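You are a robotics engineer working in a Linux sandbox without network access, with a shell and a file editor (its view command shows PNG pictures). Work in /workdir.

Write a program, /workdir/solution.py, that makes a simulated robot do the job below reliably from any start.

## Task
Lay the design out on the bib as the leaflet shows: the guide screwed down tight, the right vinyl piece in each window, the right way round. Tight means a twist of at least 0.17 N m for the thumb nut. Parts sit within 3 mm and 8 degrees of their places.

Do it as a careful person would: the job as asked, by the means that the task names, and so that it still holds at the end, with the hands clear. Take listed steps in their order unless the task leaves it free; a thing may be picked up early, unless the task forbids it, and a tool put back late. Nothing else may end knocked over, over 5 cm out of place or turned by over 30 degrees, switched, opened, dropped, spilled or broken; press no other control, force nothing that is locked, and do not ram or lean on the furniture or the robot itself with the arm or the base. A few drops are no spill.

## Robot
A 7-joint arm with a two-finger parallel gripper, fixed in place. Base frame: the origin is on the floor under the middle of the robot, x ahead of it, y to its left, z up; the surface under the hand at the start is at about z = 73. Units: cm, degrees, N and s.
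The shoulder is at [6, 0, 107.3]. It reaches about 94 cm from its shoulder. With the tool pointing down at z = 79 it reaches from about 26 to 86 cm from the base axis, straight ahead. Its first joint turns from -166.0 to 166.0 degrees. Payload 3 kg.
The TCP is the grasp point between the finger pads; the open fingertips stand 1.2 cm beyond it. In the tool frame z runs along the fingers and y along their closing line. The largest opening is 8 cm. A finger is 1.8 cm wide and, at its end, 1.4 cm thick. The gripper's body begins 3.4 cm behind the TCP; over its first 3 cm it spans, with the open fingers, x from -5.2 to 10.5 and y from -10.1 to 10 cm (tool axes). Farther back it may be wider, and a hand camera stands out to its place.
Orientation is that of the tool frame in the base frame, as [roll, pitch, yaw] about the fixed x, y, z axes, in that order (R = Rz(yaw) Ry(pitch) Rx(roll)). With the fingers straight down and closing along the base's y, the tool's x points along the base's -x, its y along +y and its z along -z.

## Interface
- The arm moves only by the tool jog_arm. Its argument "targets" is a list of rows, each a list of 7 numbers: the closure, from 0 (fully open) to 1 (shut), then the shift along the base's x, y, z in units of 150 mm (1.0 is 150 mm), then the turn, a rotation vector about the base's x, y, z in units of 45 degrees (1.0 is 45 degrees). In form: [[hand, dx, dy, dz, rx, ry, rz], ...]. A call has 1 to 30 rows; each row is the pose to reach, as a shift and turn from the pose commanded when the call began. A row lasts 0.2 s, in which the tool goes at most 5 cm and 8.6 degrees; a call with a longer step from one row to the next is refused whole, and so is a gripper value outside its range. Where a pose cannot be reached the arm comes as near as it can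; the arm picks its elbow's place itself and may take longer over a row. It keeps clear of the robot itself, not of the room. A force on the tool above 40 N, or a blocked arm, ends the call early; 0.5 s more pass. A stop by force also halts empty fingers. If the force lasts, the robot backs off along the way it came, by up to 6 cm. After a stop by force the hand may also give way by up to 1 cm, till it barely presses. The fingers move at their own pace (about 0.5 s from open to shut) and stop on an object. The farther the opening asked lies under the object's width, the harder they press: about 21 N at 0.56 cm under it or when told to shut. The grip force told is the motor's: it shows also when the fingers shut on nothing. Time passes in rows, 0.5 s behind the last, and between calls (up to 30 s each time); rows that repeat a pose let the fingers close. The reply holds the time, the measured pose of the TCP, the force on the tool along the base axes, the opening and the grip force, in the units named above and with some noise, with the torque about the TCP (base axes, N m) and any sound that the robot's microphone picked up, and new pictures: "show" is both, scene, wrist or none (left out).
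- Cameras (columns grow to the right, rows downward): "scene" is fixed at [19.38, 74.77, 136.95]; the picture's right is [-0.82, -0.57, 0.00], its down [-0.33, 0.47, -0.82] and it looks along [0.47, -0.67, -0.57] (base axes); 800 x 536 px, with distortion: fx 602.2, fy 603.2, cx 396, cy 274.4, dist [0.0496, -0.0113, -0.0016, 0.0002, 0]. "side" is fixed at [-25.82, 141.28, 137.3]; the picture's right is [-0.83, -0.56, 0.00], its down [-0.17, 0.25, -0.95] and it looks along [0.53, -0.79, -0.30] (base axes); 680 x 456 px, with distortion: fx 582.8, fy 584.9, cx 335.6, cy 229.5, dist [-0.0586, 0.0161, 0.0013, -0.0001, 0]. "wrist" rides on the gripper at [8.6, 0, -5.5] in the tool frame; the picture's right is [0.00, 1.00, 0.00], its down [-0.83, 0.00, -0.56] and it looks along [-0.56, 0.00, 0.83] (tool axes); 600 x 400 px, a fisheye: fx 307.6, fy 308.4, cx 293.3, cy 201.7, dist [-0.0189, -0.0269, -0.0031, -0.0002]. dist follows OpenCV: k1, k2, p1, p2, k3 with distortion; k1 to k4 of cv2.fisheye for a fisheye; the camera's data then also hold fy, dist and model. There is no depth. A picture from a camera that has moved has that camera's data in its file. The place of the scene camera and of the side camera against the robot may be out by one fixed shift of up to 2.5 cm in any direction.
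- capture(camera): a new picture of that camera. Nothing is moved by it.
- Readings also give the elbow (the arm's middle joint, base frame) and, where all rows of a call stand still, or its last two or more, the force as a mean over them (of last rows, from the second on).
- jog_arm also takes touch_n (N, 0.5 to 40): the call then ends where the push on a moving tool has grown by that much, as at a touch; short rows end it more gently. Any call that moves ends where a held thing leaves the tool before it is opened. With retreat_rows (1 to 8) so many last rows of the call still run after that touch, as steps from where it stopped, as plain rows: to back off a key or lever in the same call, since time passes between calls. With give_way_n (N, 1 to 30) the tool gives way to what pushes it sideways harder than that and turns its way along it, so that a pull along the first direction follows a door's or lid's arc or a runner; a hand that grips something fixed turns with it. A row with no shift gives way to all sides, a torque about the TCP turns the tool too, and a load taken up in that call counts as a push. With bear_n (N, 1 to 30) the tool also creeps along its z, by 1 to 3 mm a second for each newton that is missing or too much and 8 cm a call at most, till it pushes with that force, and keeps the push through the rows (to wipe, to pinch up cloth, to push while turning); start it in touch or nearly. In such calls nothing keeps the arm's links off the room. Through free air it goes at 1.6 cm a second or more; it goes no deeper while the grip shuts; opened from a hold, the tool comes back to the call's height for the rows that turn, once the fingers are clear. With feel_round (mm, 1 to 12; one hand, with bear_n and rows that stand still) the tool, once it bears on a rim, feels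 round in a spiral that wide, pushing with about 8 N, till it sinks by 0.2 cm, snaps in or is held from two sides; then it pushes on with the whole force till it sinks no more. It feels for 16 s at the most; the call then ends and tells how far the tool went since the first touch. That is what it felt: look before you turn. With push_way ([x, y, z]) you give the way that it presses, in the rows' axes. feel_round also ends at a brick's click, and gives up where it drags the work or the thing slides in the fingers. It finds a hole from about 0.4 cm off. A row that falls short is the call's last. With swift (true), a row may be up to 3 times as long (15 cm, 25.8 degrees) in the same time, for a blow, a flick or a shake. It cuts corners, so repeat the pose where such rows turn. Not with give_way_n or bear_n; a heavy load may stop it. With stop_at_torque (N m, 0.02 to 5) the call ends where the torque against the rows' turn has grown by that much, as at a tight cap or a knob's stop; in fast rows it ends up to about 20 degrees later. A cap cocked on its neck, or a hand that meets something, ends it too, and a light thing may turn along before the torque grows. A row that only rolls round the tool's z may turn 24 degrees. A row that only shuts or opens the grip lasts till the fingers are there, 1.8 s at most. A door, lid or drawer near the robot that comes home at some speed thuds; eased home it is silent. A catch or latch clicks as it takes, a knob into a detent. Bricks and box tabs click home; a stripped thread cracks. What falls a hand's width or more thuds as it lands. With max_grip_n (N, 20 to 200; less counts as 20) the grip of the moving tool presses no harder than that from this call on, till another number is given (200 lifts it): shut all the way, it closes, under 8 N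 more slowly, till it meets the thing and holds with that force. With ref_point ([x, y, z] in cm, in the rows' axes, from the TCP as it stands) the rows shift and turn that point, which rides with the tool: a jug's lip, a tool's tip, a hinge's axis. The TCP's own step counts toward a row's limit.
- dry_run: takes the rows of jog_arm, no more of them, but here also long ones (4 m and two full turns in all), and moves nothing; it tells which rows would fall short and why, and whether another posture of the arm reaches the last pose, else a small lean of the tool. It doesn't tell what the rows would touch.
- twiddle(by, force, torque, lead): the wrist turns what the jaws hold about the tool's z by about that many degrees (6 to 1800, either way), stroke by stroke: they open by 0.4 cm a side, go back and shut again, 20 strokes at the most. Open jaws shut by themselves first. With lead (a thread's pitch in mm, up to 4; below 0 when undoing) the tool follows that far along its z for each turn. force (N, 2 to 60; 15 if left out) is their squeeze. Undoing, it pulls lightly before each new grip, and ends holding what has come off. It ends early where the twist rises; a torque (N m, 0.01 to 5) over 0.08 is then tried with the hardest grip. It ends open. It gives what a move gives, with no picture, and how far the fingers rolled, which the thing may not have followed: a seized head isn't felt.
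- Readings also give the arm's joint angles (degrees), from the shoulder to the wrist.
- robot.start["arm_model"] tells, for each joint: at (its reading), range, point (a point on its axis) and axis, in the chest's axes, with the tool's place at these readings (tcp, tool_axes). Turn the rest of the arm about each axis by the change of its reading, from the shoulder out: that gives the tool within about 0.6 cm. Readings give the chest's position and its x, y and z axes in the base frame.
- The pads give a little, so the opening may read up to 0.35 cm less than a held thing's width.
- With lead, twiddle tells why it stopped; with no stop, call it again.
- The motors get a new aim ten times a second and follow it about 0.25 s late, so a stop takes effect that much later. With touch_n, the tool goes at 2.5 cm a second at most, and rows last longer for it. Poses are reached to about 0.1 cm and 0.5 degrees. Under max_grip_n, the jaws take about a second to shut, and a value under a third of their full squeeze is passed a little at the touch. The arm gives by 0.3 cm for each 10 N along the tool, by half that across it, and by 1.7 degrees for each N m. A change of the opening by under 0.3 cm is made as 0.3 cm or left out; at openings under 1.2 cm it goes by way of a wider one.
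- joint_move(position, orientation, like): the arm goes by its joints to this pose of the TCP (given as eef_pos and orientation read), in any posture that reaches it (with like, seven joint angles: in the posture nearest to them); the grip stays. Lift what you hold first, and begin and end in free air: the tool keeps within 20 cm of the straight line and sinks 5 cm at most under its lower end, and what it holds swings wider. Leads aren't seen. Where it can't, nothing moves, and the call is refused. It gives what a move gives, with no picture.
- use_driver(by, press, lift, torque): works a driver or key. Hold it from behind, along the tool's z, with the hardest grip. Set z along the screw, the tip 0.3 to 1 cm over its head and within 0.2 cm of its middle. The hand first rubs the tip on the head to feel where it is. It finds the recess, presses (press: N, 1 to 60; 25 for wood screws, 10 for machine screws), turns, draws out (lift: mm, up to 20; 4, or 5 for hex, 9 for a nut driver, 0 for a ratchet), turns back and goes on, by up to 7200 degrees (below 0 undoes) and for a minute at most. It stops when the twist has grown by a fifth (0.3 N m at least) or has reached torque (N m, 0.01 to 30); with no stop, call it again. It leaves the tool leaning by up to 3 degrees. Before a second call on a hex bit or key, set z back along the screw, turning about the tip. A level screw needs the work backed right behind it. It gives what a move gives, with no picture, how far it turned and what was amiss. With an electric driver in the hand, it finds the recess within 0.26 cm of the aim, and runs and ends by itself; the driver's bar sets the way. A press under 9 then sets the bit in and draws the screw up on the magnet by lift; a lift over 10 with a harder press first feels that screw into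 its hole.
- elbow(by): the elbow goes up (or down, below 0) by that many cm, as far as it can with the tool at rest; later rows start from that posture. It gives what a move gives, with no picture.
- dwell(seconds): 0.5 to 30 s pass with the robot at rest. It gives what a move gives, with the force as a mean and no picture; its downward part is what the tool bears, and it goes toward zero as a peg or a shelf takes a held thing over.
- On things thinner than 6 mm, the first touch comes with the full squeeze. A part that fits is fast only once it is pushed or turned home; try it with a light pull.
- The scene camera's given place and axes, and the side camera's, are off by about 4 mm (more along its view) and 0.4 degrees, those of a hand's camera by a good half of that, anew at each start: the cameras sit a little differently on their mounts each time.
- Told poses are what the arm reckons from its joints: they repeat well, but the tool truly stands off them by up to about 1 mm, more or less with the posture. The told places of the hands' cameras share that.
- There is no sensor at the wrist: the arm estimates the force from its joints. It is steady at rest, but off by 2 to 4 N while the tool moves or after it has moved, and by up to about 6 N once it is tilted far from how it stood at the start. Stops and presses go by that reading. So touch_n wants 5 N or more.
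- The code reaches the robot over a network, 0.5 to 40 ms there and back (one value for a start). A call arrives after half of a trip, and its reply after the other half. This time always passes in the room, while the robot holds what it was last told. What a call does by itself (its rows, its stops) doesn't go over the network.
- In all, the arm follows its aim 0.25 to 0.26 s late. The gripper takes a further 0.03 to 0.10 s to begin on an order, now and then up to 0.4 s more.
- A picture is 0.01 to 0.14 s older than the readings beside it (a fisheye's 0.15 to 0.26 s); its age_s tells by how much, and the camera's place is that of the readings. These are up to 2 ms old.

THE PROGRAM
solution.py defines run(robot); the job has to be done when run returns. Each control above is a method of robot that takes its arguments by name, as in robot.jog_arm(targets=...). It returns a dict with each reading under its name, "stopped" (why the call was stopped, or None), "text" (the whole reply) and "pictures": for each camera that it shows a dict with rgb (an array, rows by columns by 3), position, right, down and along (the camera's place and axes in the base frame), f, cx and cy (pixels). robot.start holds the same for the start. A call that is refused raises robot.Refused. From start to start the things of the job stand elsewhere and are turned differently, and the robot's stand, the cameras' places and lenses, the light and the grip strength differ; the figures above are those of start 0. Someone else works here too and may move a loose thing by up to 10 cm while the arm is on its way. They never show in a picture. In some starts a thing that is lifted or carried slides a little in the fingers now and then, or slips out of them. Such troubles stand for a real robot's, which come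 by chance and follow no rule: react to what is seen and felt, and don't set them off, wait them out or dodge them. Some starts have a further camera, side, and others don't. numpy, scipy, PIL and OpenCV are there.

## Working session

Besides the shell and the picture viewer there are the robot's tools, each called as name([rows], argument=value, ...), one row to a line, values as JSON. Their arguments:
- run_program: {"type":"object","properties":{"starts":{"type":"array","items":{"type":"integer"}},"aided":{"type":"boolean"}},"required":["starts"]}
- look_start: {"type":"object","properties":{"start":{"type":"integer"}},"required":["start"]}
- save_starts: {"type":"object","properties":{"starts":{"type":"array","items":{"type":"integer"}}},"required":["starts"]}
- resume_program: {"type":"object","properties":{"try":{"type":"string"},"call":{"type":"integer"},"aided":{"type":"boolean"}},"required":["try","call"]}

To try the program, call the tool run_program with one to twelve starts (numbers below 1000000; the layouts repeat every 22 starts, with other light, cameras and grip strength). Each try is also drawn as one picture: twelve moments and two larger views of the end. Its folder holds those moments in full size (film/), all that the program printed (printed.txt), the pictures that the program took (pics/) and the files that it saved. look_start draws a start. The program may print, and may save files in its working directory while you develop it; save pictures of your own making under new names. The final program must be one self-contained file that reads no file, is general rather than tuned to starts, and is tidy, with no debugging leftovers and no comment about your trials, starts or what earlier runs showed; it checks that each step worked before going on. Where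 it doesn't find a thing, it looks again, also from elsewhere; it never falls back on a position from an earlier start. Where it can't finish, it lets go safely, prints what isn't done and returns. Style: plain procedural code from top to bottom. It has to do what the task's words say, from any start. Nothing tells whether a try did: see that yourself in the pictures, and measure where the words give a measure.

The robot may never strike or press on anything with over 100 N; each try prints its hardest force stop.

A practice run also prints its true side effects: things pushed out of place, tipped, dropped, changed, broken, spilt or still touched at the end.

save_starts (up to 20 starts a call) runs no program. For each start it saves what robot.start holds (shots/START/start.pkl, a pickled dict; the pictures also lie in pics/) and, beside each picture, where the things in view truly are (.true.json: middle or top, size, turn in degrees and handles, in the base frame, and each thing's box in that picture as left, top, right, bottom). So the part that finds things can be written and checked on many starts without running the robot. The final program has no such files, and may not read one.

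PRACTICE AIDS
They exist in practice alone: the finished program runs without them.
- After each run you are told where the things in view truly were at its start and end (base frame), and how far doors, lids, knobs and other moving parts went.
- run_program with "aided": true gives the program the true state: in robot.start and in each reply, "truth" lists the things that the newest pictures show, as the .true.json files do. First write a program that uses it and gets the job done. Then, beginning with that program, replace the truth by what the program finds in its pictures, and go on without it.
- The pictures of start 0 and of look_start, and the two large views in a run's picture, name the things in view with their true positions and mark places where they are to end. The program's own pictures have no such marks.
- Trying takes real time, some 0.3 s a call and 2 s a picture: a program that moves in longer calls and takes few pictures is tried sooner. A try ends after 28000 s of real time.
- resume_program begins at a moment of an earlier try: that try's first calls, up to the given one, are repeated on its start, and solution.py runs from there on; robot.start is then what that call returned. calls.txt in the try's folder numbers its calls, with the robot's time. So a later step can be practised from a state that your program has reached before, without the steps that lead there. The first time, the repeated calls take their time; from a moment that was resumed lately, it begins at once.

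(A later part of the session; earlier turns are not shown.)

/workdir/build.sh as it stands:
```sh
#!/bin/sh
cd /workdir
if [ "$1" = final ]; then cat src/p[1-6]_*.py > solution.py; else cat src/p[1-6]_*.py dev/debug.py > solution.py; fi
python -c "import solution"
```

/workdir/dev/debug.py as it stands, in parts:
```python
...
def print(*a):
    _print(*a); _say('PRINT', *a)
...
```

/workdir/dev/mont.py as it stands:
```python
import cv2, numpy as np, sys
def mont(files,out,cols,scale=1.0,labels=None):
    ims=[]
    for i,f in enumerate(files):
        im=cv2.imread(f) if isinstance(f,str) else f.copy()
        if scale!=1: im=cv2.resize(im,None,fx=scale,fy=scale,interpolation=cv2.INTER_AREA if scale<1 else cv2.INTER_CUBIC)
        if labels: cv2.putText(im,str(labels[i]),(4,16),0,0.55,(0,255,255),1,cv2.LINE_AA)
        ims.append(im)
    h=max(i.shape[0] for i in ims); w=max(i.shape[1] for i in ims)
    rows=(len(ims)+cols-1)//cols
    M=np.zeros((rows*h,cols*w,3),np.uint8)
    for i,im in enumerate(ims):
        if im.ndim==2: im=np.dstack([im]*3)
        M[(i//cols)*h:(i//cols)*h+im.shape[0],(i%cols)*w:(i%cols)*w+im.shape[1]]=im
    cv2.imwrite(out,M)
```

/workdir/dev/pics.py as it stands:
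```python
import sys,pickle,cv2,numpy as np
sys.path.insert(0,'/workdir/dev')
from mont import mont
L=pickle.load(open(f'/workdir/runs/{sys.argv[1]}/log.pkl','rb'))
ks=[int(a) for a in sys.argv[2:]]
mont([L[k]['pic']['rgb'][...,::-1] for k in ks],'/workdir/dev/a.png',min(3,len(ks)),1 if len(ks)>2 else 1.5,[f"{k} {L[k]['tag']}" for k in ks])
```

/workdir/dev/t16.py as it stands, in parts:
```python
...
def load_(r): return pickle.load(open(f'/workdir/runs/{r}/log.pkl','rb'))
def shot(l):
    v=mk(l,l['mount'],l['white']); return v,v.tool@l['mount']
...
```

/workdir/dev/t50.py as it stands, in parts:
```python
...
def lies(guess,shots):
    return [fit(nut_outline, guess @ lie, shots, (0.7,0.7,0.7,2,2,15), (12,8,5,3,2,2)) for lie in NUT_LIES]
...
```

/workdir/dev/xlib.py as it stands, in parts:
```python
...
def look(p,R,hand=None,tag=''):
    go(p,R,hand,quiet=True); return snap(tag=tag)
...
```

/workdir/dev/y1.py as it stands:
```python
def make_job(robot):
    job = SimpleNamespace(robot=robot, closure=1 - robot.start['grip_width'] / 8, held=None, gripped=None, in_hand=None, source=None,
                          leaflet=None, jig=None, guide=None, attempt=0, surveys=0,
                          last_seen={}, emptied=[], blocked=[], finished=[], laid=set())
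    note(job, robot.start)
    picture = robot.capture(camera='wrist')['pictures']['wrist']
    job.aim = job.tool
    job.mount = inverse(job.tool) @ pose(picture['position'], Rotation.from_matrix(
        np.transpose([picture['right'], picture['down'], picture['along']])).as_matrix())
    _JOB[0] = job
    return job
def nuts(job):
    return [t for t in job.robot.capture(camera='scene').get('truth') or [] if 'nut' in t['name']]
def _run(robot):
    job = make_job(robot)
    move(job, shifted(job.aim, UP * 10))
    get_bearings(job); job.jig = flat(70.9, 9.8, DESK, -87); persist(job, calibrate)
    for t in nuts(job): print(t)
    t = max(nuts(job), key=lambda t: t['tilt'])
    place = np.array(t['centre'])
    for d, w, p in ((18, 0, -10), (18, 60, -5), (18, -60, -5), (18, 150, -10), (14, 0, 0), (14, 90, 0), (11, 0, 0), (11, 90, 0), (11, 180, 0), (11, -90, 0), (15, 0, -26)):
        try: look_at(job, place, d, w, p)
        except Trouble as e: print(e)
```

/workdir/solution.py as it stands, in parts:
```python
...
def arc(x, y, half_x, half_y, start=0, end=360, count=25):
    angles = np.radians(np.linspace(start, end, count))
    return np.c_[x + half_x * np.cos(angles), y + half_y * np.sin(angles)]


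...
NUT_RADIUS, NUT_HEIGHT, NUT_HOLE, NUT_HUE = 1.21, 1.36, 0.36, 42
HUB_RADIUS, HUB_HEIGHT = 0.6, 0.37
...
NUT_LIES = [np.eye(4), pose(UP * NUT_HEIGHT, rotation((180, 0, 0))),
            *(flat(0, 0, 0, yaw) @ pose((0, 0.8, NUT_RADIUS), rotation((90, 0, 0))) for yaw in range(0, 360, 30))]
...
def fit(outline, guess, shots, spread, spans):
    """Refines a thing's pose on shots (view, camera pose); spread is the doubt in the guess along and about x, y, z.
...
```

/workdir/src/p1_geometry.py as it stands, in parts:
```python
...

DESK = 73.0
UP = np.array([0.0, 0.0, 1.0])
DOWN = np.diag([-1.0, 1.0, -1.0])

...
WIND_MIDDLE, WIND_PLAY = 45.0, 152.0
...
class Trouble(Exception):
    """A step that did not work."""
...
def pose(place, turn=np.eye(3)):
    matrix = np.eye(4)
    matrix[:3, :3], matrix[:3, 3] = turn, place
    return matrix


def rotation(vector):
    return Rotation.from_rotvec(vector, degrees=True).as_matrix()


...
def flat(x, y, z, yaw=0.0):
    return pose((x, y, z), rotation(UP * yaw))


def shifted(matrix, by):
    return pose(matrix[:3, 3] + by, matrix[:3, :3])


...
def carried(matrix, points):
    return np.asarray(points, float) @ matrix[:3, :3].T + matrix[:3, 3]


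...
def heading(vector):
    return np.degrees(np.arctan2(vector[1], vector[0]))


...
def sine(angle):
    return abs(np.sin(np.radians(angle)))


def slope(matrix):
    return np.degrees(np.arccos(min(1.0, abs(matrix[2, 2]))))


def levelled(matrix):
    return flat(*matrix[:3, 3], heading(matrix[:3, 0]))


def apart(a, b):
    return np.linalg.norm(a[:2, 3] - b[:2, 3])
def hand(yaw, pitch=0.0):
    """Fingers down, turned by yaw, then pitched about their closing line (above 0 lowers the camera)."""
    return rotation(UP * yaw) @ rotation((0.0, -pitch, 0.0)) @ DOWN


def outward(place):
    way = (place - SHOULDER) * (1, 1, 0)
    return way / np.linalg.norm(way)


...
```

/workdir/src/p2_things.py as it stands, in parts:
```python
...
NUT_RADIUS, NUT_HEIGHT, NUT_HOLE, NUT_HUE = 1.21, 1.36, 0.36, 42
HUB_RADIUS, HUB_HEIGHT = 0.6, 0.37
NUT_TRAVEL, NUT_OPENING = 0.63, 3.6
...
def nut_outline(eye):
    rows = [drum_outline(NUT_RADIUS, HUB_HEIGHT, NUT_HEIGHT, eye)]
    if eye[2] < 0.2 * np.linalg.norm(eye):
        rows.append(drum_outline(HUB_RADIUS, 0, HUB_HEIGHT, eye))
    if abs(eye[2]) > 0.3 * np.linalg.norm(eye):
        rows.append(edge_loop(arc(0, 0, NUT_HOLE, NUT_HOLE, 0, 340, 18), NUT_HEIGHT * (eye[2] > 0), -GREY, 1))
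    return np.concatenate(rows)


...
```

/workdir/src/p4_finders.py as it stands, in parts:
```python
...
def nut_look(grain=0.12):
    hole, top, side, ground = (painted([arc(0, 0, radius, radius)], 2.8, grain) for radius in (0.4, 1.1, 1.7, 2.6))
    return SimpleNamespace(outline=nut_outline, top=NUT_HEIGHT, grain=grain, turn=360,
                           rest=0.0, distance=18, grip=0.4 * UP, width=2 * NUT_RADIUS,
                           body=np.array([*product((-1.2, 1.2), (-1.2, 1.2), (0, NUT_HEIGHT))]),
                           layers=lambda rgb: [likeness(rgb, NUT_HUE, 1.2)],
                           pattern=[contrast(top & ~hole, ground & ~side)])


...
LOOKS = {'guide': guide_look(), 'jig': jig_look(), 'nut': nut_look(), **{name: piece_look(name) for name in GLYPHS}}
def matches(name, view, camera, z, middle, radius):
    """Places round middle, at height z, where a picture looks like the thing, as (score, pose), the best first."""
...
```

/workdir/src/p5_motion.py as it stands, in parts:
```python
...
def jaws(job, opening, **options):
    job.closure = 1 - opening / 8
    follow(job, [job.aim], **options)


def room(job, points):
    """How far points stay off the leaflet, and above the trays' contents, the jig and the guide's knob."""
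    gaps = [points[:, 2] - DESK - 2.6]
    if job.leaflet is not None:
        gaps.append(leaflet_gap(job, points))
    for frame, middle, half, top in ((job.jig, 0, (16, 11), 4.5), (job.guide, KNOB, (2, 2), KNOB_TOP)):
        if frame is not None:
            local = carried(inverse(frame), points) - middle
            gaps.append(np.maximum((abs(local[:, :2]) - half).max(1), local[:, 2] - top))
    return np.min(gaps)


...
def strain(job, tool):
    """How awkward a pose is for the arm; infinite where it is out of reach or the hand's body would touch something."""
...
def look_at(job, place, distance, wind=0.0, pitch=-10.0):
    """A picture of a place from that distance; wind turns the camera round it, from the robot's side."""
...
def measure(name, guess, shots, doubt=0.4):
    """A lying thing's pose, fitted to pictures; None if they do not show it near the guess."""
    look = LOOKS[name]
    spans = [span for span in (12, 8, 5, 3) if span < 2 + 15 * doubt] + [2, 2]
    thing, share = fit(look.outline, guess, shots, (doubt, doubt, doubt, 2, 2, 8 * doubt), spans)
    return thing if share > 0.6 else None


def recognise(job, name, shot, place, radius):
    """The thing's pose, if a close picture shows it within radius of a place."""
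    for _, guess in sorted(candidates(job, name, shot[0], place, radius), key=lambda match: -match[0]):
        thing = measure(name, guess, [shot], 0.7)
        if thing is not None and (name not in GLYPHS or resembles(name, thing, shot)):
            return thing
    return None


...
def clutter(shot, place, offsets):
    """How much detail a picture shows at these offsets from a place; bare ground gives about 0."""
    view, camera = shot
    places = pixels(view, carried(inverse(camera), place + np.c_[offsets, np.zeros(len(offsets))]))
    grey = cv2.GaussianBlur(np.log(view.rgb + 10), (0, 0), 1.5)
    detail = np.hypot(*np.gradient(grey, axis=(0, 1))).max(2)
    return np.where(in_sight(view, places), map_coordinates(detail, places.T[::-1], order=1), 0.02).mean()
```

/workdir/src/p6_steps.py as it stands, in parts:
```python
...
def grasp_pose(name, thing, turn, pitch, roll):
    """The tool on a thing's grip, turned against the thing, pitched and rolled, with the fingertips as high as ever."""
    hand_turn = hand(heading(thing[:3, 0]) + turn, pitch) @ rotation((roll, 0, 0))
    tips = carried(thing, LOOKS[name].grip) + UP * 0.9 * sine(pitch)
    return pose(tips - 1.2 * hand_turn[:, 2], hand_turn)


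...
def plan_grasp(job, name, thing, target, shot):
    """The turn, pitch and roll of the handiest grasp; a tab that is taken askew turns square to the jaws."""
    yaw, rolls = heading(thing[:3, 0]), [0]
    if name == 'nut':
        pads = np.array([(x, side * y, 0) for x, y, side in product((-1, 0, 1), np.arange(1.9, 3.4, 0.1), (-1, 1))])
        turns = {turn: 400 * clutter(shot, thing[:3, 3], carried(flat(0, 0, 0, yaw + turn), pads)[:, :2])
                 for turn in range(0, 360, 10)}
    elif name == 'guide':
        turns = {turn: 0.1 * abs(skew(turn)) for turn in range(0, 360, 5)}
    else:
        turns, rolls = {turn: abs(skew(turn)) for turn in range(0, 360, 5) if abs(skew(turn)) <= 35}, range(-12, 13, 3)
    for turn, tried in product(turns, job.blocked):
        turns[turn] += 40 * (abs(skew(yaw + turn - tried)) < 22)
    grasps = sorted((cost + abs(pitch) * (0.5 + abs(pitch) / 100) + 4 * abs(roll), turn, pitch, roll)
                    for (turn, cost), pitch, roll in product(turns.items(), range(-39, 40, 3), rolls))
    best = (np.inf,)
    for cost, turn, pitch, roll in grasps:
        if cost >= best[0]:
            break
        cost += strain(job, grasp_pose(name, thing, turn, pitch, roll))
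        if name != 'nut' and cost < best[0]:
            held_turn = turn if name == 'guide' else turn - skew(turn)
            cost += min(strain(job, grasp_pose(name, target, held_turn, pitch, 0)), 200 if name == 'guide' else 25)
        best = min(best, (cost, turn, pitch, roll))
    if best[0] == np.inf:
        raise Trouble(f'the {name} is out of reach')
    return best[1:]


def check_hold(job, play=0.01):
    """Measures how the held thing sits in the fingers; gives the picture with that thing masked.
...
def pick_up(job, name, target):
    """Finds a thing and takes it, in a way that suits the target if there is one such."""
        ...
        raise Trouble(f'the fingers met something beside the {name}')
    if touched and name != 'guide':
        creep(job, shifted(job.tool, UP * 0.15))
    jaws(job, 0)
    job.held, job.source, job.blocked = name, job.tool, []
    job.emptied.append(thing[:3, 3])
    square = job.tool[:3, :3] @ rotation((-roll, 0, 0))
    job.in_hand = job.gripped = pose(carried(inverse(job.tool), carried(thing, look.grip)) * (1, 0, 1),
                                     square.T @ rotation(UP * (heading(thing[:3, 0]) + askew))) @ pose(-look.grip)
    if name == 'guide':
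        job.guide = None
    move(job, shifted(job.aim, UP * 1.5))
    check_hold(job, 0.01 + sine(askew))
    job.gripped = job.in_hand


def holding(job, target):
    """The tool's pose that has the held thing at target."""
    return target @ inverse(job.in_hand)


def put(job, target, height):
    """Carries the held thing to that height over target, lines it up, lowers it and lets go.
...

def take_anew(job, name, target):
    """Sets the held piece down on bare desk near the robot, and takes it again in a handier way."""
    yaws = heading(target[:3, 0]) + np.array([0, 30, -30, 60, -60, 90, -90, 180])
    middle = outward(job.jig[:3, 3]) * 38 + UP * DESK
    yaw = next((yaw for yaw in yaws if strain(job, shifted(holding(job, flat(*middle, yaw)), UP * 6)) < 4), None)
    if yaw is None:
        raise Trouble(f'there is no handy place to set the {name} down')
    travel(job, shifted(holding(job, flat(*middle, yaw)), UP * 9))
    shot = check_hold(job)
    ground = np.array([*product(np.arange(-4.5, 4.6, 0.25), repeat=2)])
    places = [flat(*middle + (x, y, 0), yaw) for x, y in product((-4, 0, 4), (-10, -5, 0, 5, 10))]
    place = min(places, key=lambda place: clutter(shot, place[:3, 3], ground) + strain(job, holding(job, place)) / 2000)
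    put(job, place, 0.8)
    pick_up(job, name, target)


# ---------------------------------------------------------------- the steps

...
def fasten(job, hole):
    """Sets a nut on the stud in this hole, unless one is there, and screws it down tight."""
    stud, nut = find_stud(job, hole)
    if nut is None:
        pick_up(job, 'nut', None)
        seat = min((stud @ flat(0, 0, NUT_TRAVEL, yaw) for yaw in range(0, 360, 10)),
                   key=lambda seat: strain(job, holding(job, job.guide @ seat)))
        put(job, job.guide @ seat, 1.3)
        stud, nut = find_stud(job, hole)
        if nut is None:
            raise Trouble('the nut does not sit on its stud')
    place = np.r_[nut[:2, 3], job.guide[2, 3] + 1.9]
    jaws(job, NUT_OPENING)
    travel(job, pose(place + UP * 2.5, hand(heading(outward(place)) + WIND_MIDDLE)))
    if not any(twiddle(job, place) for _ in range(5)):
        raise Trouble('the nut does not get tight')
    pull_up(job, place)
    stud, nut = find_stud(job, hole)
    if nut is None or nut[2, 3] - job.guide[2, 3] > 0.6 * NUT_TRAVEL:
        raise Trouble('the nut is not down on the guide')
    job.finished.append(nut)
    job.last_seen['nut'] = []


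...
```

View /workdir/dev/a.png

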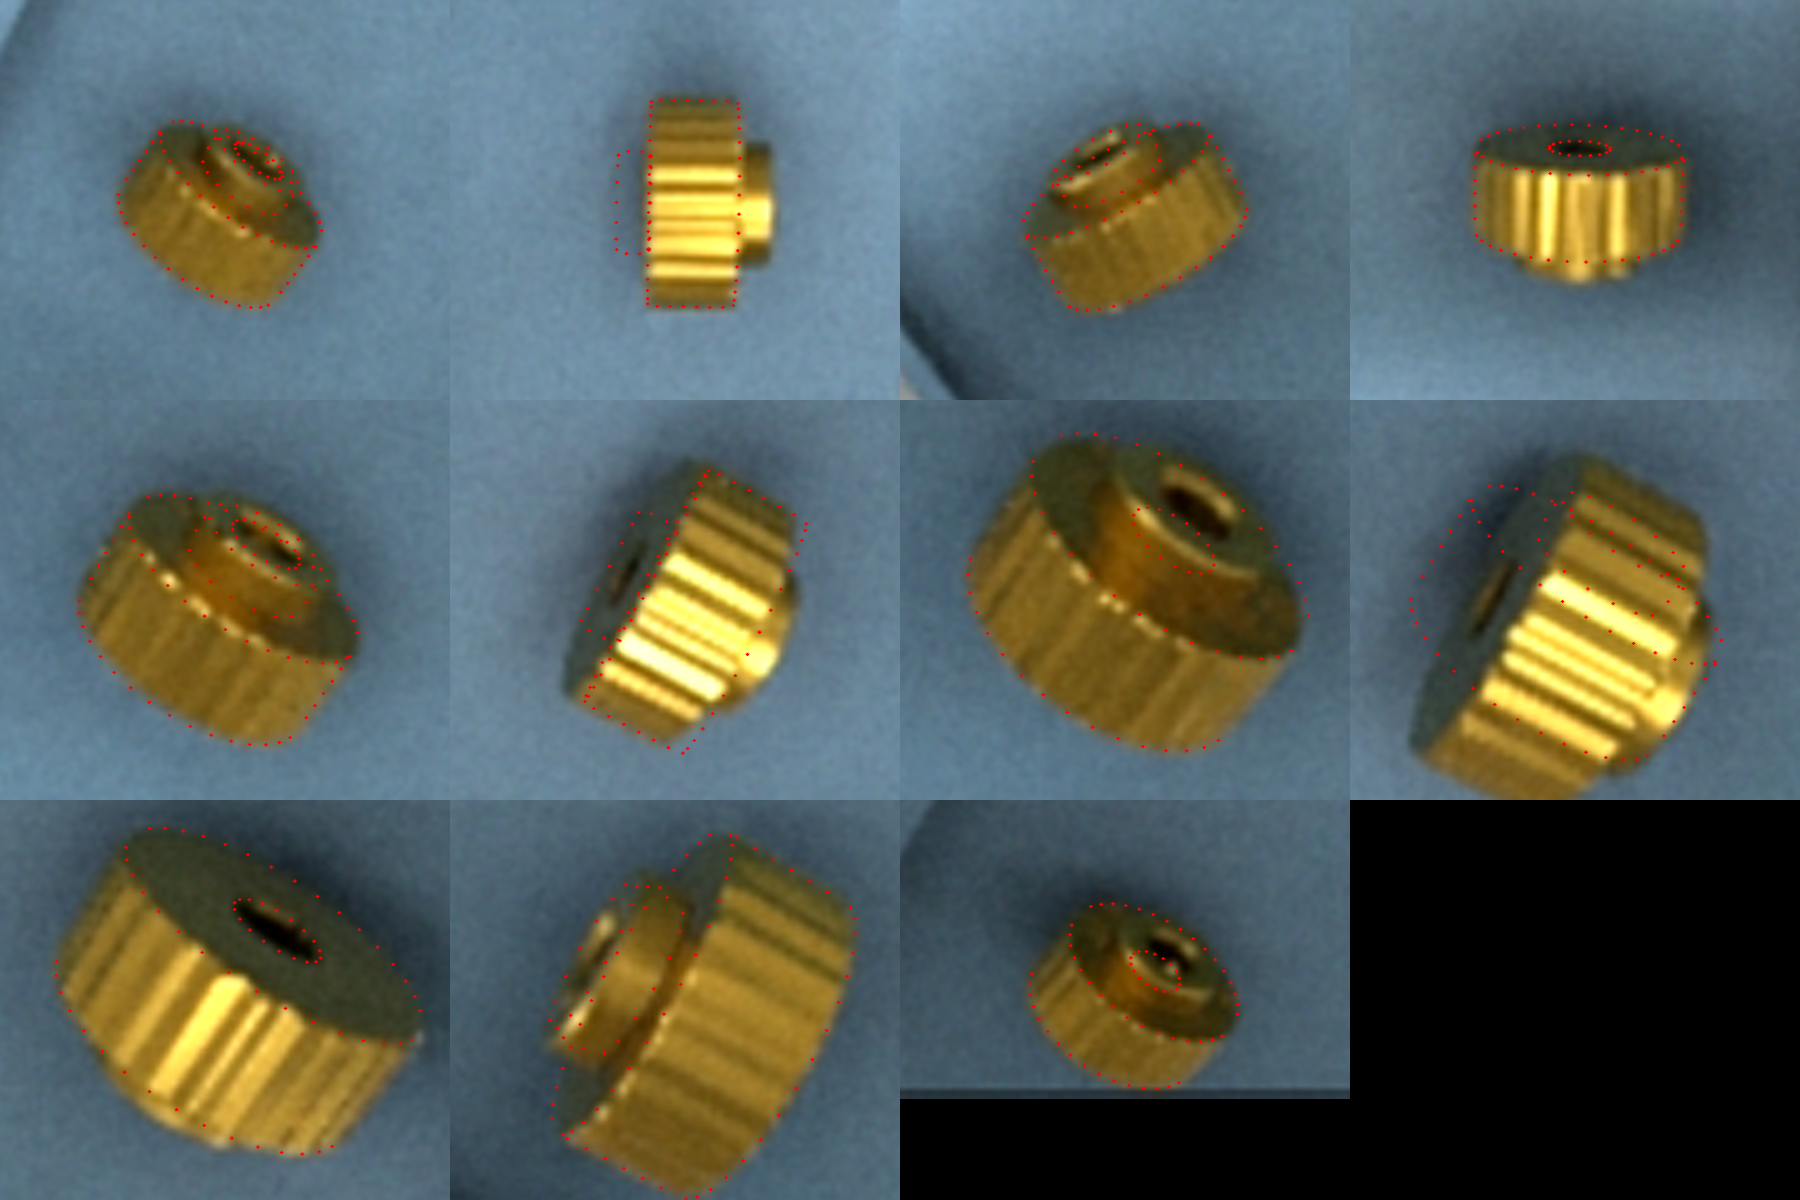

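```bash
cd /workdir && sed -i 's/HUB_RADIUS, HUB_HEIGHT = 0.6, 0.37/HUB_RADIUS, HUB_HEIGHT = 0.69, 0.37/; s/    if eye\[2\] < 0.2 \* np.linalg.norm(eye):/    if eye[2] < 0.3 * np.linalg.norm(eye):/' src/p2_things.py && cd dev && python t50.py 046_start2201 17 28 | grep " 90 " && cat > t51.py <<'E'
from t50 import *
L=load_('046_start2201')
S={k:shot(L[k]) for k in range(17,28)}
for a,b in combinations([17,18,19,20,27],2):
    m=matches('nut',*S[a],DESK+.3,np.array([75.8,33.8,74]),2.5)
    t0=time.time(); tr=lies(m[0][1],[S[a],S[b]]); q=np.array([x[1] for x in tr]); T=tr[q.argmax()][0]
    print(a,b,q.round(2),(carried(T,(0,0,.68))-(75.8,33.8,74.75)).round(2),T[:3,2].round(2),round(time.time()-t0,2))
E
python t51.py
```

```text
17 90 score 0.59 [0.49 0.48 0.43 0.37 0.85 0.8  0.33 0.37 0.4  0.47 0.47 0.73 0.4  0.45] centre [0.03 0.02 0.01] axis [ 0.99 -0.1   0.02]
18 90 score 0.41 [0.5  0.35 0.39 0.32 0.95 0.86 0.37 0.33 0.46 0.28 0.79 0.82 0.34 0.39] centre [ 0.02  0.06 -0.05] axis [ 1.   -0.09 -0.03]
19 90 score 0.55 [0.5  0.41 0.41 0.36 0.75 0.75 0.38 0.36 0.4  0.35 0.5  0.82 0.3  0.4 ] centre [0.4  0.01 0.09] axis [-0.99  0.1  -0.02]
20 90 score 0.40 [0.49 0.36 0.44 0.36 0.89 0.89 0.5  0.46 0.38 0.31 0.48 0.54 0.44 0.47] centre [ 0.04 -0.   -0.03] axis [ 1.  -0.1  0. ]
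21 90 score 0.63 [0.52 0.45 0.51 0.36 0.77 0.78 0.45 0.37 0.41 0.33 0.3  0.65 0.41 0.42] centre [ 0.12  0.05 -0.16] axis [ 1.   -0.08 -0.03]
22 90 score 0.34 [0.4  0.42 0.39 0.51 0.42 0.42 0.39 0.41 0.47 0.43 0.4  0.63 0.4  0.34] centre [ 0.21 -0.02  0.08] axis [-0.99  0.02  0.15]
23 90 score 0.71 [0.48 0.36 0.46 0.4  0.38 0.61 0.34 0.38 0.47 0.33 0.47 0.67 0.35 0.4 ] centre [ 0.25 -0.07  0.18] axis [-1.    0.09  0.01]
24 90 score 0.42 [0.42 0.45 0.56 0.34 0.48 0.48 0.39 0.41 0.42 0.38 0.39 0.51 0.44 0.44] centre [-0.16  0.84 -1.69] axis [-0.11 -0.99 -0.11]
25 90 score 0.43 [0.44 0.41 0.47 0.31 0.86 0.86 0.57 0.48 0.43 0.35 0.34 0.68 0.32 0.43] centre [ 0.05 -0.03  0.03] axis [ 1.   -0.1   0.01]
26 90 score 0.57 [0.46 0.4  0.41 0.28 0.49 0.79 0.29 0.32 0.36 0.35 0.53 0.69 0.33 0.34] centre [-0.04  0.11  0.21] axis [ 0.99 -0.1   0.01]
27 90 score 0.74 [0.46 0.48 0.5  0.44 0.39 0.71 0.63 0.5  0.57 0.39 0.48 0.88 0.88 0.54] centre [ 0.4  -0.02 -0.02] axis [-1.   0.1 -0. ]
17 18 [0.39 0.37 0.4  0.33 0.8  0.79 0.37 0.35 0.31 0.36 0.76 0.76 0.37 0.38] [0.02 0.02 0.08] [ 1.   -0.08 -0.03] 0.73
17 19 [0.46 0.37 0.4  0.35 0.82 0.75 0.45 0.31 0.36 0.34 0.44 0.71 0.38 0.33] [0.05 0.02 0.03] [ 0.99 -0.1   0.01] 0.7
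17 20 [0.35 0.3  0.39 0.33 0.84 0.84 0.4  0.32 0.35 0.31 0.57 0.51 0.34 0.36] [0.04 0.01 0.03] [ 0.99 -0.1  -0.  ] 0.7
17 27 [0.42 0.45 0.47 0.36 0.47 0.75 0.47 0.39 0.43 0.29 0.49 0.82 0.6  0.43] [ 0.37 -0.04  0.09] [-0.99  0.1  -0.01] 0.7
18 19 [0.35 0.39 0.35 0.3  0.83 0.83 0.34 0.29 0.39 0.24 0.81 0.81 0.39 0.33] [0.03 0.03 0.08] [ 1.   -0.09 -0.01] 0.69
18 20 [0.39 0.38 0.36 0.34 0.88 0.88 0.39 0.33 0.38 0.31 0.71 0.71 0.37 0.35] [0.04 0.01 0.06] [ 1.  -0.1 -0. ] 0.68
18 27 [0.46 0.42 0.39 0.31 0.78 0.79 0.37 0.37 0.37 0.28 0.85 0.85 0.43 0.39] [ 0.42 -0.01  0.03] [-1.    0.1  -0.01] 0.67
19 20 [0.4  0.37 0.36 0.36 0.83 0.83 0.34 0.35 0.38 0.31 0.52 0.7  0.33 0.38] [0.05 0.01 0.04] [ 0.99 -0.1  -0.  ] 0.64
19 27 [0.43 0.42 0.37 0.37 0.75 0.75 0.34 0.44 0.38 0.37 0.49 0.87 0.31 0.32] [ 0.43 -0.02  0.  ] [-0.99  0.1  -0.  ] 0.7
20 27 [0.32 0.38 0.41 0.34 0.47 0.8  0.44 0.34 0.44 0.31 0.56 0.74 0.57 0.48] [0.04 0.   0.03] [ 0.99 -0.1  -0.  ] 0.7
```

```bash
cd /workdir && python - <<'E'
def sub(f,a,b):
    s=open(f).read(); assert s.count(a)==1,(f,a,s.count(a)); open(f,'w').write(s.replace(a,b))
sub('src/p1_geometry.py','''def levelled(matrix):
    return flat(*matrix[:3, 3], heading(matrix[:3, 0]))
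''','''def levelled(matrix):
    """The pose with its x level, lying squarely on the side that it nearly lies on."""
    roll = 90 * round(heading(matrix[2, :0:-1]) / 90)
    return pose(matrix[:3, 3], rotation(UP * heading(matrix[:3, 0])) @ rotation((roll, 0, 0)))
''')
sub('src/p4_finders.py','''                           rest=0.0, distance=18, grip=0.4 * UP, width=2 * NUT_RADIUS,
                           body=np.array([*product((-1.2, 1.2), (-1.2, 1.2), (0, NUT_HEIGHT))]),
''','''                           rest=0.0, distance=18, grip=0.8 * UP, width=2 * NUT_RADIUS, body=body,
''')
sub('src/p4_finders.py','''for radius in (0.4, 1.1, 1.7, 2.6))
''','''for radius in (0.4, 1.1, 1.7, 2.6))
    body = np.array([(x, y, z) for radius, z in ((HUB_RADIUS, 0), (1.3, HUB_HEIGHT), (1.3, NUT_HEIGHT))
                     for x, y in arc(0, 0, radius, radius)])
''')
sub('src/p6_steps.py','''    tips = carried(thing, LOOKS[name].grip) + UP * 0.9 * sine(pitch)
''','''    tips = carried(thing, LOOKS[name].grip) + UP * (0.9 * sine(pitch) - 0.4 * (name == 'nut'))
''')
sub('src/p6_steps.py','''                 for turn in range(0, 360, 10)}
    elif''','''                 for turn in range(0, 360, 10)} if slope(thing) < 45 else {90: 0, 270: 100}
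    elif''')
sub('src/p6_steps.py','''    yaw, rolls = heading(thing[:3, 0]), [0]
''','''    yaw, rolls, best_pitch = heading(thing[:3, 0]), [0], 0 if is_upright(thing) else 27
''')
sub('src/p6_steps.py','''    grasps = sorted((cost + abs(pitch) * (0.5 + abs(pitch) / 100) + 4 * abs(roll), turn, pitch, roll)
''','''    grasps = sorted((cost + abs(pitch - best_pitch) / 2 + (pitch - best_pitch) ** 2 / 100 + 4 * abs(roll), turn, pitch, roll)
''')
sub('src/p6_steps.py','''square.T @ rotation(UP * (heading(thing[:3, 0]) + askew))) @ pose(-look.grip)''','''square.T @ rotation(UP * askew) @ levelled(thing)[:3, :3]) @ pose(-look.grip)''')
sub('src/p1_geometry.py','''def levelled(matrix):''','''def is_upright(matrix):
    return matrix[2, 2] > 0.7


def levelled(matrix):''')
s=open('src/p6_steps.py').read()
a=s.index('def take_anew'); b=s.index('# ---------------------------------------------------------------- the steps')
s=s[:a]+'''def bare_place(job):
    """With a thing in the fingers: looks over the desk near the robot and gives the middle of its barest patch."""
    middle = np.array([38, job.jig[1, 3] + 10, DESK])
    look_at(job, middle, 36, pitch=0)
    shot = check_hold(job)
    ground = np.array([point for point in product(range(-30, 31), repeat=2) if np.hypot(*point) < 30]) * BARE / 30
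    return min((middle + (x, y, 0) for x, y in product((-2, 2), range(-16, 17, 4))),
               key=lambda place: clutter(shot, place, ground))


def take_anew(job, name, target):
    """Sets the held piece down on bare desk, and takes it again in a handier way."""
    place = bare_place(job)
    places = [flat(*place, heading(target[:3, 0]) + turn) for turn in (0, 30, -30, 60, -60, 90, -90, 180)]
    put(job, min(places, key=lambda place: strain(job, shifted(holding(job, place), UP * 2)) > 4), 0.8)
    pick_up(job, name, target)


def turn_over(job):
    """Sets a fallen nut down on bare desk, as near upright as the hand can pitch it; from there it settles by itself."""
    if job.bare is None:
        job.bare = bare_place(job)
    turns = [hand(heading(outward(job.bare)) + WIND_MIDDLE - 90, pitch) @ job.in_hand[:3, :3] for pitch in range(-51, 1, 3)]
    places = [pose(job.bare - UP * (LOOKS['nut'].body @ turn[2]).min(), turn) for turn in turns]
    put(job, max(places, key=lambda place: place[2, 2] - (strain(job, holding(job, place)) == np.inf) * 2), 0.8)


def take_nut(job):
    """Takes a nut by its rim with its hub down; one that has fallen over is turned over till it stands."""
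    for _ in range(5):
        pick_up(job, 'nut', None)
        if is_upright(job.tool @ job.in_hand):
            job.bare = None
            return
        turn_over(job)
    raise Trouble('the nut does not get upright')


'''+s[b:]
open('src/p6_steps.py','w').write(s)
sub('src/p6_steps.py',"""    if nut is None:
        pick_up(job, 'nut', None)
""","""    if nut is None:
        take_nut(job)
""")
sub('src/p6_steps.py',"leaflet=None, jig=None, guide=None, attempt=0","leaflet=None, jig=None, guide=None, bare=None, attempt=0")
sub('src/p5_motion.py','''    gaps = [points[:, 2] - DESK - 2.6]
''','''    over_bare = job.bare is not None and np.linalg.norm((points - job.bare)[:, :2], axis=1) < BARE + 1
    gaps = [points[:, 2] - DESK - np.where(over_bare, 0.5, 2.6)]
''')
sub('src/p1_geometry.py','DESK = 73.0\n','DESK = 73.0\nBARE = 12.0\n')
sub('src/p5_motion.py','''        thing = measure(name, guess, [shot], 0.7)
''','''        thing = measure(name, likeliest_lie(guess, [shot]) if name == 'nut' else guess, [shot], 0.7)
''')
sub('src/p5_motion.py','''def recognise(''','''def likeliest_lie(guess, shots):
    """The pose of a nut near guess, in whichever way it lies."""
    trials = [fit(nut_outline, guess @ lie, shots, (0.7, 0.7, 0.7, 2, 2, 15), (12, 8, 5, 3, 2, 2)) for lie in NUT_LIES]
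    return max(trials, key=lambda trial: trial[1])[0]


def recognise(''')
E
sed -i 's/leaflet=None, jig=None, guide=None, attempt=0/leaflet=None, jig=None, guide=None, bare=None, attempt=0/' dev/y1.py
python - <<'E'
s=open('/workdir/dev/y1.py').read()
s=s[:s.index("    for t in nuts(job): print(t)")]
open('/workdir/dev/ylib.py','w').write(s[:s.index('def _run')])
s+='''    job.guide = flat(72.2, 9.87, DESK + 2.78, -87)
    global likeliest_lie
    real = likeliest_lie
    def wrong(guess, shots):
        T = fit(nut_outline, guess @ flat(0, 0, 0, 264) @ NUT_LIES[2], shots, (0.7, 0.7, 0.7, 2, 2, 15), (12, 8, 5, 3, 2, 2))[0]
        return T
    likeliest_lie = wrong
    job.last_seen['nut'] = [np.array([75.8, 33.8, 73.5])]
    pick_up(job, 'nut', None)
    print(job.tool @ job.in_hand)
    turn_over(job)
    print(job.bare, nuts(job))
    jaws(job, 8)
    for d, w, p in ((18, 0, -10), (18, 60, -5), (18, -60, -5), (18, 150, -10), (14, 0, 0), (14, 90, 0), (11, 0, 0), (11, 90, 0), (15, 0, -26), (15, 90, -26), (15, 180, -26)):
        try: look_at(job, job.bare, d, w, p)
        except Trouble as e: print(e)
    print(job.bare, nuts(job))
'''
open('/workdir/dev/y2.py','w').write(s)
E
./build.sh && cat dev/y2.py >> solution.py
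```

```text
(no output)
```

resume_program(try="runs/043_start2201", call=122, aided=true)

```text
start 2201: the program crashed; ended at 441 s after 118 calls; force stops 0; side effects: bib nut1 is still touched; picture: runs/047_start2201/film.png
truly, at the start (base frame, cm): pressing jig middle [70.9, 9.8, 75.0], turned -87.0 degrees; vinyl letter middle [42.1, -11.8, 74.0], turned -77.0 degrees; vinyl letter middle [49.7, -10.4, 74.0], turned -177.0 degrees; vinyl heart motif middle [67.4, -13.6, 74.5], turned 103.0 degrees; vinyl letter middle [75.7, -13.4, 74.5], turned 13.0 degrees; vinyl letter middle [75.2, -33.1, 74.5], turned -45.0 degrees; vinyl diamond motif middle [83.2, -29.7, 74.5], turned -148.0 degrees; vinyl letter middle [72.0, -21.5, 74.5], turned 155.0 degrees; vinyl flower motif middle [78.2, -19.9, 74.5], turned 47.0 degrees; placement guide middle [69.7, 46.4, 75.0], turned 178.0 degrees; thumb nut middle [61.0, 32.8, 74.2], turned 138.0 degrees; thumb nut middle [74.2, 33.9, 74.2], turned 88.0 degrees; guide tray middle [69.6, 43.3, 73.6], turned -92.0 degrees
truly, at the end (base frame, cm): pressing jig middle [70.9, 9.8, 75.0], turned -87.0 degrees; vinyl letter middle [42.1, -11.8, 74.0], turned -77.0 degrees; vinyl letter middle [49.7, -10.4, 74.0], turned -177.0 degrees; vinyl heart motif middle [67.4, -13.6, 74.5], turned 103.0 degrees; vinyl letter middle [75.7, -13.4, 74.5], turned 13.0 degrees; vinyl letter middle [75.2, -33.1, 74.5], turned -45.0 degrees; vinyl diamond motif middle [83.2, -29.7, 74.5], turned -148.0 degrees; vinyl letter middle [72.0, -21.5, 74.5], turned 155.0 degrees; vinyl flower motif middle [78.2, -19.9, 74.5], turned 47.0 degrees; placement guide middle [72.3, 9.8, 76.9], turned -87.0 degrees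; thumb nut middle [61.0, 32.8, 74.2], turned 138.0 degrees; thumb nut middle [39.8, 4.1, 75.2], turned 52.0 degrees; vinyl star motif middle [59.2, -23.0, 74.5], turned -98.0 degrees; transfer tray middle [70.0, -23.0, 73.6], turned -90.0 degrees; vinyl ring motif middle [66.4, -30.2, 74.5], turned -85.0 degrees
[[-0.1   0.88 -0.46 76.49]
 [-1.   -0.09  0.04 33.65]
 [-0.    0.46  0.89 75.37]
 [ 0.    0.    0.    1.  ]]
Traceback (most recent call last):
  File "solution.py", line 1281, in run
    _run(_Spy(robot))
    ~~~~^^^^^^^^^^^^^
  File "solution.py", line 1314, in _run
    turn_over(job)
    ~~~~~~~~~^^^^^
  File "solution.py", line 976, in turn_over
    put(job, max(places, key=lambda place: place[2, 2] - (strain(job, holding(job, place)) == np.inf) * 2), 0.8)
    ~~~^^^^^^^^^^^^^^^^^^^^^^^^^^^^^^^^^^^^^^^^^^^^^^^^^^^^^^^^^^^^^^^^^^^^^^^^^^^^^^^^^^^^^^^^^^^^^^^^^^^^^^^^^
  File "solution.py", line 928, in put
    raise Trouble(f'the {job.held} does not go down into its place')
<run_path>.Trouble: the nut does not go down into its place
```

```bash
cd /workdir && tail -75 runs/047_start2201/trace.txt | cut -c1-190 | head -62; python dev/pics.py 047_start2201 17 18 19 20 21 22
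```

```text
     fit nut_o check_hold 1 q 0.64 [  -0.27   -0.      2.22 -169.95    0.15  -89.69] d [-0.02 -0.02 -0.22] [-0.02  0.2  -0.  ]
     fit nut_o check_hold 1 q 0.36 [  0.14   0.03   2.62 168.29   0.29 -89.77] d [-0.1   0.01  0.19] [ 0.01  8.96 -0.  ]
     fit nut_o check_hold 1 q 0.62 [  -0.32   -0.      2.25 -169.14    0.16  -89.68] d [ 0.12 -0.02 -0.16] [-0.01  4.39 -0.  ]
     fit nut_o check_hold 1 q 0.35 [  0.14   0.1    2.61 162.17   0.43 -89.84] d [-0.36  0.08  0.22] [ 0.13  8.09 -0.03]
     fit nut_o check_hold 1 q 0.51 [  -0.67    0.01    2.39 -157.64    0.12  -89.65] d [ 0.01 -0.    0.05] [ 0.02 -0.11  0.01]
     fit nut_o check_hold 1 q 0.34 [ -0.31   0.04   2.85 178.05   0.27 -89.73] d [-0.21  0.02  0.11] [0.03 8.2  0.  ]
     fit nut_o check_hold 1 q 0.27 [  0.07   0.08   2.75 175.66   0.38 -89.75] d [ 0.02  0.06 -0.  ] [ 0.13  6.6  -0.  ]
     fit nut_o check_hold 1 q 0.64 [  -0.31    0.      2.25 -169.58    0.17  -89.68] d [-0.06 -0.02 -0.48] [-0.01 -0.16 -0.  ]
     fit nut_o check_hold 1 q 0.25 [  0.21   0.06   2.64 173.58   0.29 -89.75] d [-0.03  0.04 -0.09] [ 0.03  3.67 -0.  ]
     fit nut_o check_hold 1 q 0.59 [  -0.39    0.      2.29 -167.68    0.17  -89.68] d [ 0.05 -0.01 -0.42] [0.01 2.94 0.  ]
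     fit nut_o check_hold 1 q 0.32 [  0.37   0.03   2.47 169.19   0.33 -89.78] d [-0.12  0.01 -0.22] [ 0.06  1.07 -0.01]
     fit nut_o check_hold 1 q 0.51 [  -0.69    0.01    2.4  -157.58    0.12  -89.65] d [ 0.   -0.   -0.24] [ 0.02 -0.17  0.01]
  creep   [-0.04 -0.01 -0.06] [-0.02  0.13  0.03] [0.1, 0.24, -2.0]
  !! call 107 _run>turn_over>put>creep>creep stopped in row 4: the force on the tool changed by as much a [-0.02  0.01  0.32] None w 2.37 [-42.3  86.5]
  creep DOWN STOP [-0.02  0.01  0.32] [0.04 0.2  0.03] None
  creep   [-0.03  0.01 -0.03] [0. 0. 0.] [0.51, -0.24, -2.38]
  creep   [-0.01 -0.02  0.07] [0.04 0.2  0.03] [0.78, -0.14, -0.49]
#29 call 110 _run>turn_over>put>check_hold [  40.08    3.71   76.01 -179.9    -6.    141.4 ] w 2.37 q3 -2.3
     fit nut_o check_hold 1 q 0.58 [  -0.11   -0.      2.14 -173.9     0.18  -89.7 ] d [-0.01 -0.02 -0.01] [-0.02  0.16 -0.  ]
     fit nut_o check_hold 1 q 0.58 [  -0.06   -0.      2.07 -173.64    0.18  -89.7 ] d [ 0.04 -0.02 -0.08] [-0.01 -0.11 -0.  ]
     fit nut_o check_hold 1 q 0.58 [  -0.06   -0.      2.07 -173.63    0.18  -89.7 ] d [ 0.04 -0.02 -0.08] [-0.02 -0.11 -0.  ]
     fit nut_o check_hold 1 q 0.60 [  -0.02    0.      2.04 -174.04    0.2   -89.7 ] d [-0.07 -0.01 -0.11] [ 0.  -3.7 -0. ]
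     fit nut_o check_hold 1 q 0.63 [  -0.1    -0.      2.09 -173.04    0.16  -89.7 ] d [ 0.15 -0.02 -0.04] [-0.03  3.3  -0.  ]
     fit nut_o check_hold 1 q 0.55 [   0.34    0.05    1.8  -179.17    0.24  -89.72] d [ 0.11  0.03 -0.34] [ 0.02 -3.57 -0.  ]
     fit nut_o check_hold 1 q 0.60 [  -0.22    0.      2.16 -169.95    0.18  -89.68] d [ 0.22 -0.02  0.05] [0.01 5.2  0.  ]
     fit nut_o check_hold 1 q 0.59 [  0.47   0.06   1.73 179.67   0.22 -89.72] d [-0.03  0.05 -0.37] [-0.   -9.42 -0.  ]
     fit nut_o check_hold 1 q 0.58 [  -0.52    0.01    2.31 -162.57    0.14  -89.66] d [ 0.17 -0.01  0.28] [0.01 4.82 0.  ]
     fit nut_o check_hold 1 q 0.60 [  -0.09   -0.      2.09 -173.52    0.17  -89.7 ] d [ 0.01 -0.02 -0.36] [-0.02 -0.23 -0.  ]
     fit nut_o check_hold 1 q 0.56 [  -0.06   -0.      2.08 -174.      0.18  -89.7 ] d [-0.11 -0.02 -0.37] [-0.02 -3.74 -0.  ]
     fit nut_o check_hold 1 q 0.60 [  -0.19    0.      2.15 -170.78    0.15  -89.69] d [ 0.06 -0.02 -0.29] [-0.02  1.04 -0.  ]
     fit nut_o check_hold 1 q 0.52 [ -0.19   0.01   2.85 164.77   0.32 -89.8 ] d [-0.43 -0.01  0.41] [ 0.03 12.49 -0.  ]
     fit nut_o check_hold 1 q 0.61 [  -0.26    0.      2.19 -169.54    0.19  -89.68] d [ 0.18 -0.02 -0.22] [0.02 4.8  0.01]
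     fit nut_o check_hold 1 q 0.46 [ -0.02   0.     2.72 164.07   0.32 -89.8 ] d [-0.52 -0.02  0.33] [ 0.02  6.19 -0.01]
     fit nut_o check_hold 1 q 0.53 [  -0.6     0.02    2.35 -160.67    0.18  -89.64] d [ 0.09 -0.    0.02] [0.06 2.93 0.02]
     fit nut_o check_hold 1 q 0.38 [ -0.45   0.03   2.95 176.97   0.26 -89.73] d [-0.35  0.01  0.21] [0.02 9.28 0.  ]
     fit nut_o check_hold 1 q 0.40 [ -0.14   0.02   2.75 175.15   0.22 -89.74] d [-0.19  0.01 -0.  ] [-0.03  7.11  0.  ]
     fit nut_o check_hold 1 q 0.61 [  -0.27    0.      2.21 -169.86    0.2   -89.68] d [-0.02 -0.01 -0.52] [0.03 0.11 0.01]
     fit nut_o check_hold 1 q 0.33 [  0.08   0.02   2.62 172.73   0.23 -89.75] d [-0.16  0.01 -0.12] [-0.03  4.52  0.  ]
     fit nut_o check_hold 1 q 0.54 [  -0.41   -0.      2.28 -166.47    0.13  -89.68] d [ 0.03 -0.02 -0.42] [-0.02  1.72 -0.01]
     fit nut_o check_hold 1 q 0.41 [  0.31   0.02   2.5  166.8    0.25 -89.77] d [-0.19  0.   -0.19] [-0.03  3.45  0.01]
     fit nut_o check_hold 1 q 0.54 [  -0.69    0.01    2.39 -157.33    0.12  -89.64] d [-0.01 -0.01 -0.25] [ 0.02 -0.42  0.01]
  creep   [ 0.02 -0.    0.01] [-0.31 -0.25  0.03] [1.4, 0.03, -1.27]
  !! call 112 _run>turn_over>put>creep>creep stopped in row 4: the force on the tool changed by as much a [0.01 0.02 0.32] None w 2.37 [-42.3  86.3]
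  creep DOWN STOP [0.01 0.02 0.32] [-0.25 -0.17  0.03] None
  creep   [ 0.01 -0.01  0.  ] [0.31 0.39 0.  ] [0.65, 0.31, -1.98]
  creep   [-0.01 -0.02 -0.01] [ 0.14 -0.48  0.08] [1.21, -0.17, -0.8]
#30 call 115 _run>turn_over>put>check_hold [ 40.08   3.71  75.93 179.6   -5.5  141.5 ] w 2.37 q3 -0.8
     fit nut_o check_hold 1 q 0.48 [  -0.11   -0.      2.14 -173.92    0.19  -89.7 ] d [-0.01 -0.02 -0.01] [-0.    0.17 -0.  ]
     fit nut_o check_hold 1 q 0.60 [   0.01    0.      2.   -174.39    0.25  -89.69] d [ 0.11 -0.01 -0.15] [0.05 0.64 0.01]
     fit nut_o check_hold 1 q 0.60 [   0.01    0.      2.   -174.4     0.25  -89.69] d [ 0.11 -0.01 -0.15] [0.05 0.65 0.01]
     fit nut_o check_hold 1 q 0.46 [   0.16    0.      1.9  -178.14    0.23  -89.71] d [ 0.11 -0.02 -0.25] [0.02 0.4  0.  ]
     fit nut_o check_hold 1 q 0.58 [  -0.03    0.      2.03 -173.97    0.22  -89.69] d [ 0.22 -0.02 -0.11] [0.02 4.23 0.  ]
     fit nut_o check_hold 1 q 0.47 [   0.28    0.02    1.82 -179.2     0.26  -89.72] d [ 0.05  0.   -0.32] [ 0.03 -3.54 -0.  ]
     fit nut_o check_hold 1 q 0.62 [  -0.23    0.      2.16 -169.48    0.18  -89.68] d [ 0.2  -0.02  0.05] [0.01 4.74 0.  ]
     fit nut_o check_hold 1 q 0.49 [  0.46   0.04   1.71 179.41   0.28 -89.72] d [-0.03  0.02 -0.38] [ 0.05 -9.16 -0.  ]
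     fit nut_o check_hold 1 q 0.49 [  -0.56    0.01    2.31 -160.4     0.14  -89.65] d [ 0.13 -0.01  0.27] [0.02 2.66 0.01]
     fit nut_o check_hold 1 q 0.58 [  -0.12    0.      2.09 -171.86    0.21  -89.69] d [-0.02 -0.02 -0.36] [ 0.03 -1.88  0.  ]
     fit nut_o check_hold 1 q 0.56 [   0.01    0.      2.   -174.54    0.25  -89.69] d [-0.04 -0.01 -0.45] [ 0.05 -3.2   0.  ]
     fit nut_o check_hold 1 q 0.62 [  -0.22    0.      2.16 -169.83    0.19  -89.68] d [ 0.03 -0.01 -0.28] [0.02 0.09 0.  ]
     fit nut_o check_hold 1 q 0.40 [ -0.22   0.07   2.85 165.66   0.33 -89.8 ] d [-0.46  0.05  0.41] [ 0.05 11.59 -0.01]
     fit nut_o check_hold 1 q 0.54 [  -0.39   -0.      2.25 -165.87    0.15  -89.67] d [ 0.04 -0.02 -0.16] [-0.    1.13 -0.  ]
     fit nut_o check_hold 1 q 0.40 [  0.05   0.08   2.64 163.45   0.39 -89.82] d [-0.44  0.06  0.25] [ 0.1   6.8  -0.02]
```

View /workdir/dev/a.png

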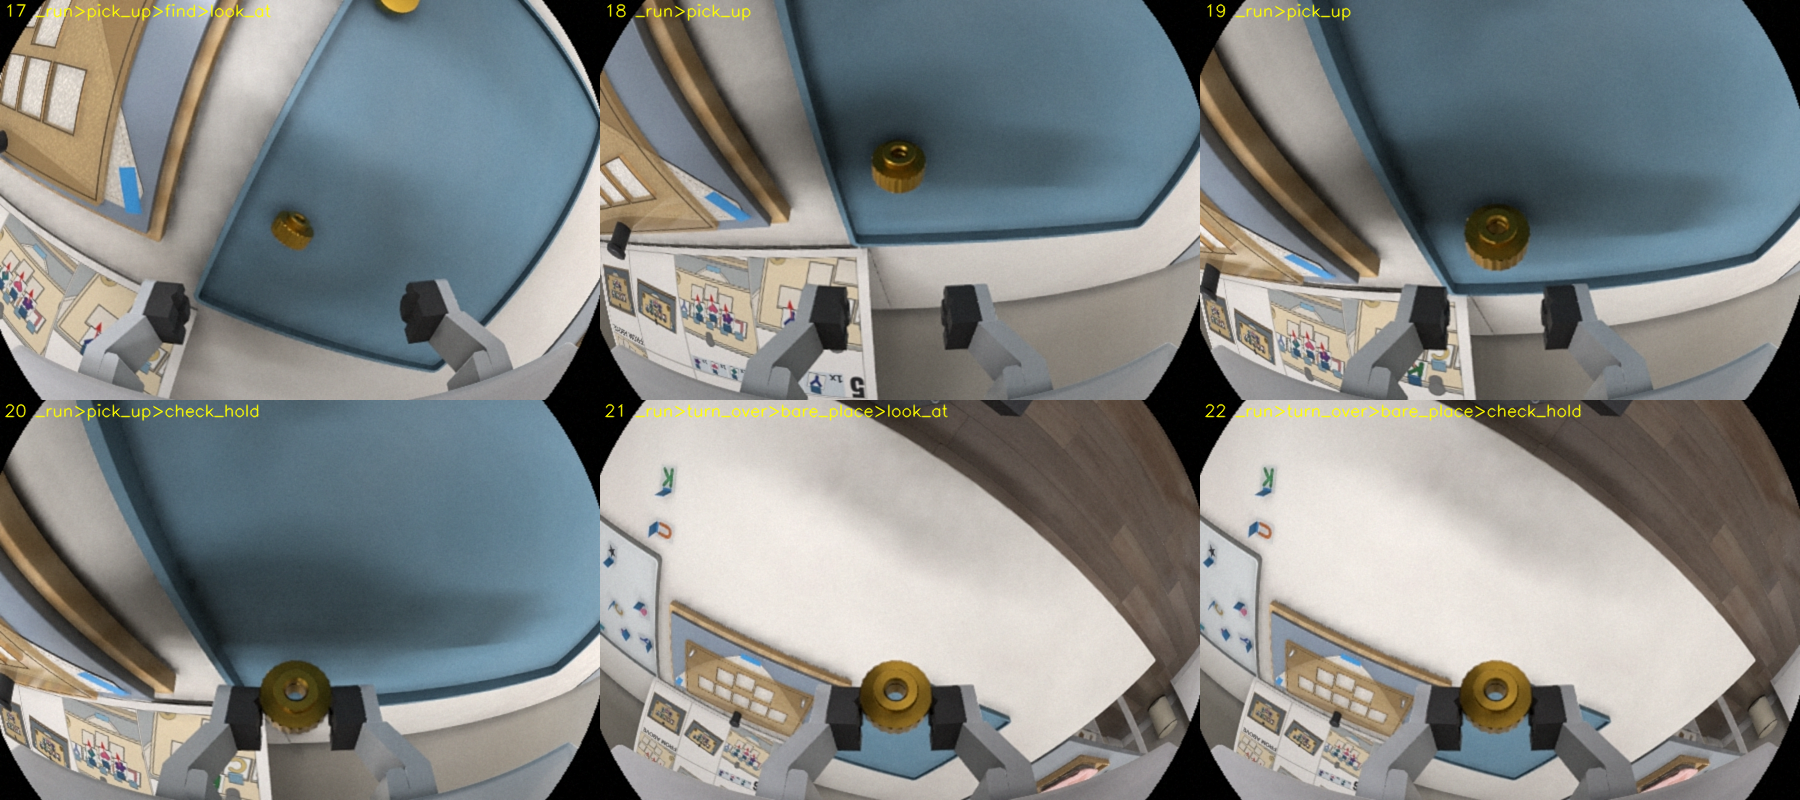

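```bash
cd /workdir && python - <<'E'
def sub(f,a,b):
    s=open(f).read(); assert s.count(a)==1,(f,a,s.count(a)); open(f,'w').write(s.replace(a,b))
sub('src/p6_steps.py',"[0], 0 if is_upright(thing) else 27","[0], 27 * (thing[2, 2] < -0.7)")
s=open('dev/y2.py').read()
s=s.replace("flat(0, 0, 0, 264)","flat(0, 0, 0, 84)")
s=s.replace("    pick_up(job, 'nut', None)\n","    global plan_grasp\n    plan_grasp = lambda *a: (270, 0, 0)\n    pick_up(job, 'nut', None)\n")
s=s.replace("    turn_over(job)\n","""    job.bare = bare_place(job)
    turns = [hand(heading(outward(job.bare)) + WIND_MIDDLE - 90, pitch) @ job.in_hand[:3, :3] for pitch in range(-51, 1, 3)]
    places = [pose(job.bare - UP * (LOOKS['nut'].body @ turn[2]).min(), turn) for turn in turns]
    print([strain(job, holding(job, place)) for place in places])
    put(job, min(places, key=lambda place: place[2, 2] + (strain(job, holding(job, place)) == np.inf) * 2), 0.8)
""")
open('dev/y2.py','w').write(s)
E
./build.sh && cat dev/y2.py >> solution.py
```

```text
(no output)
```

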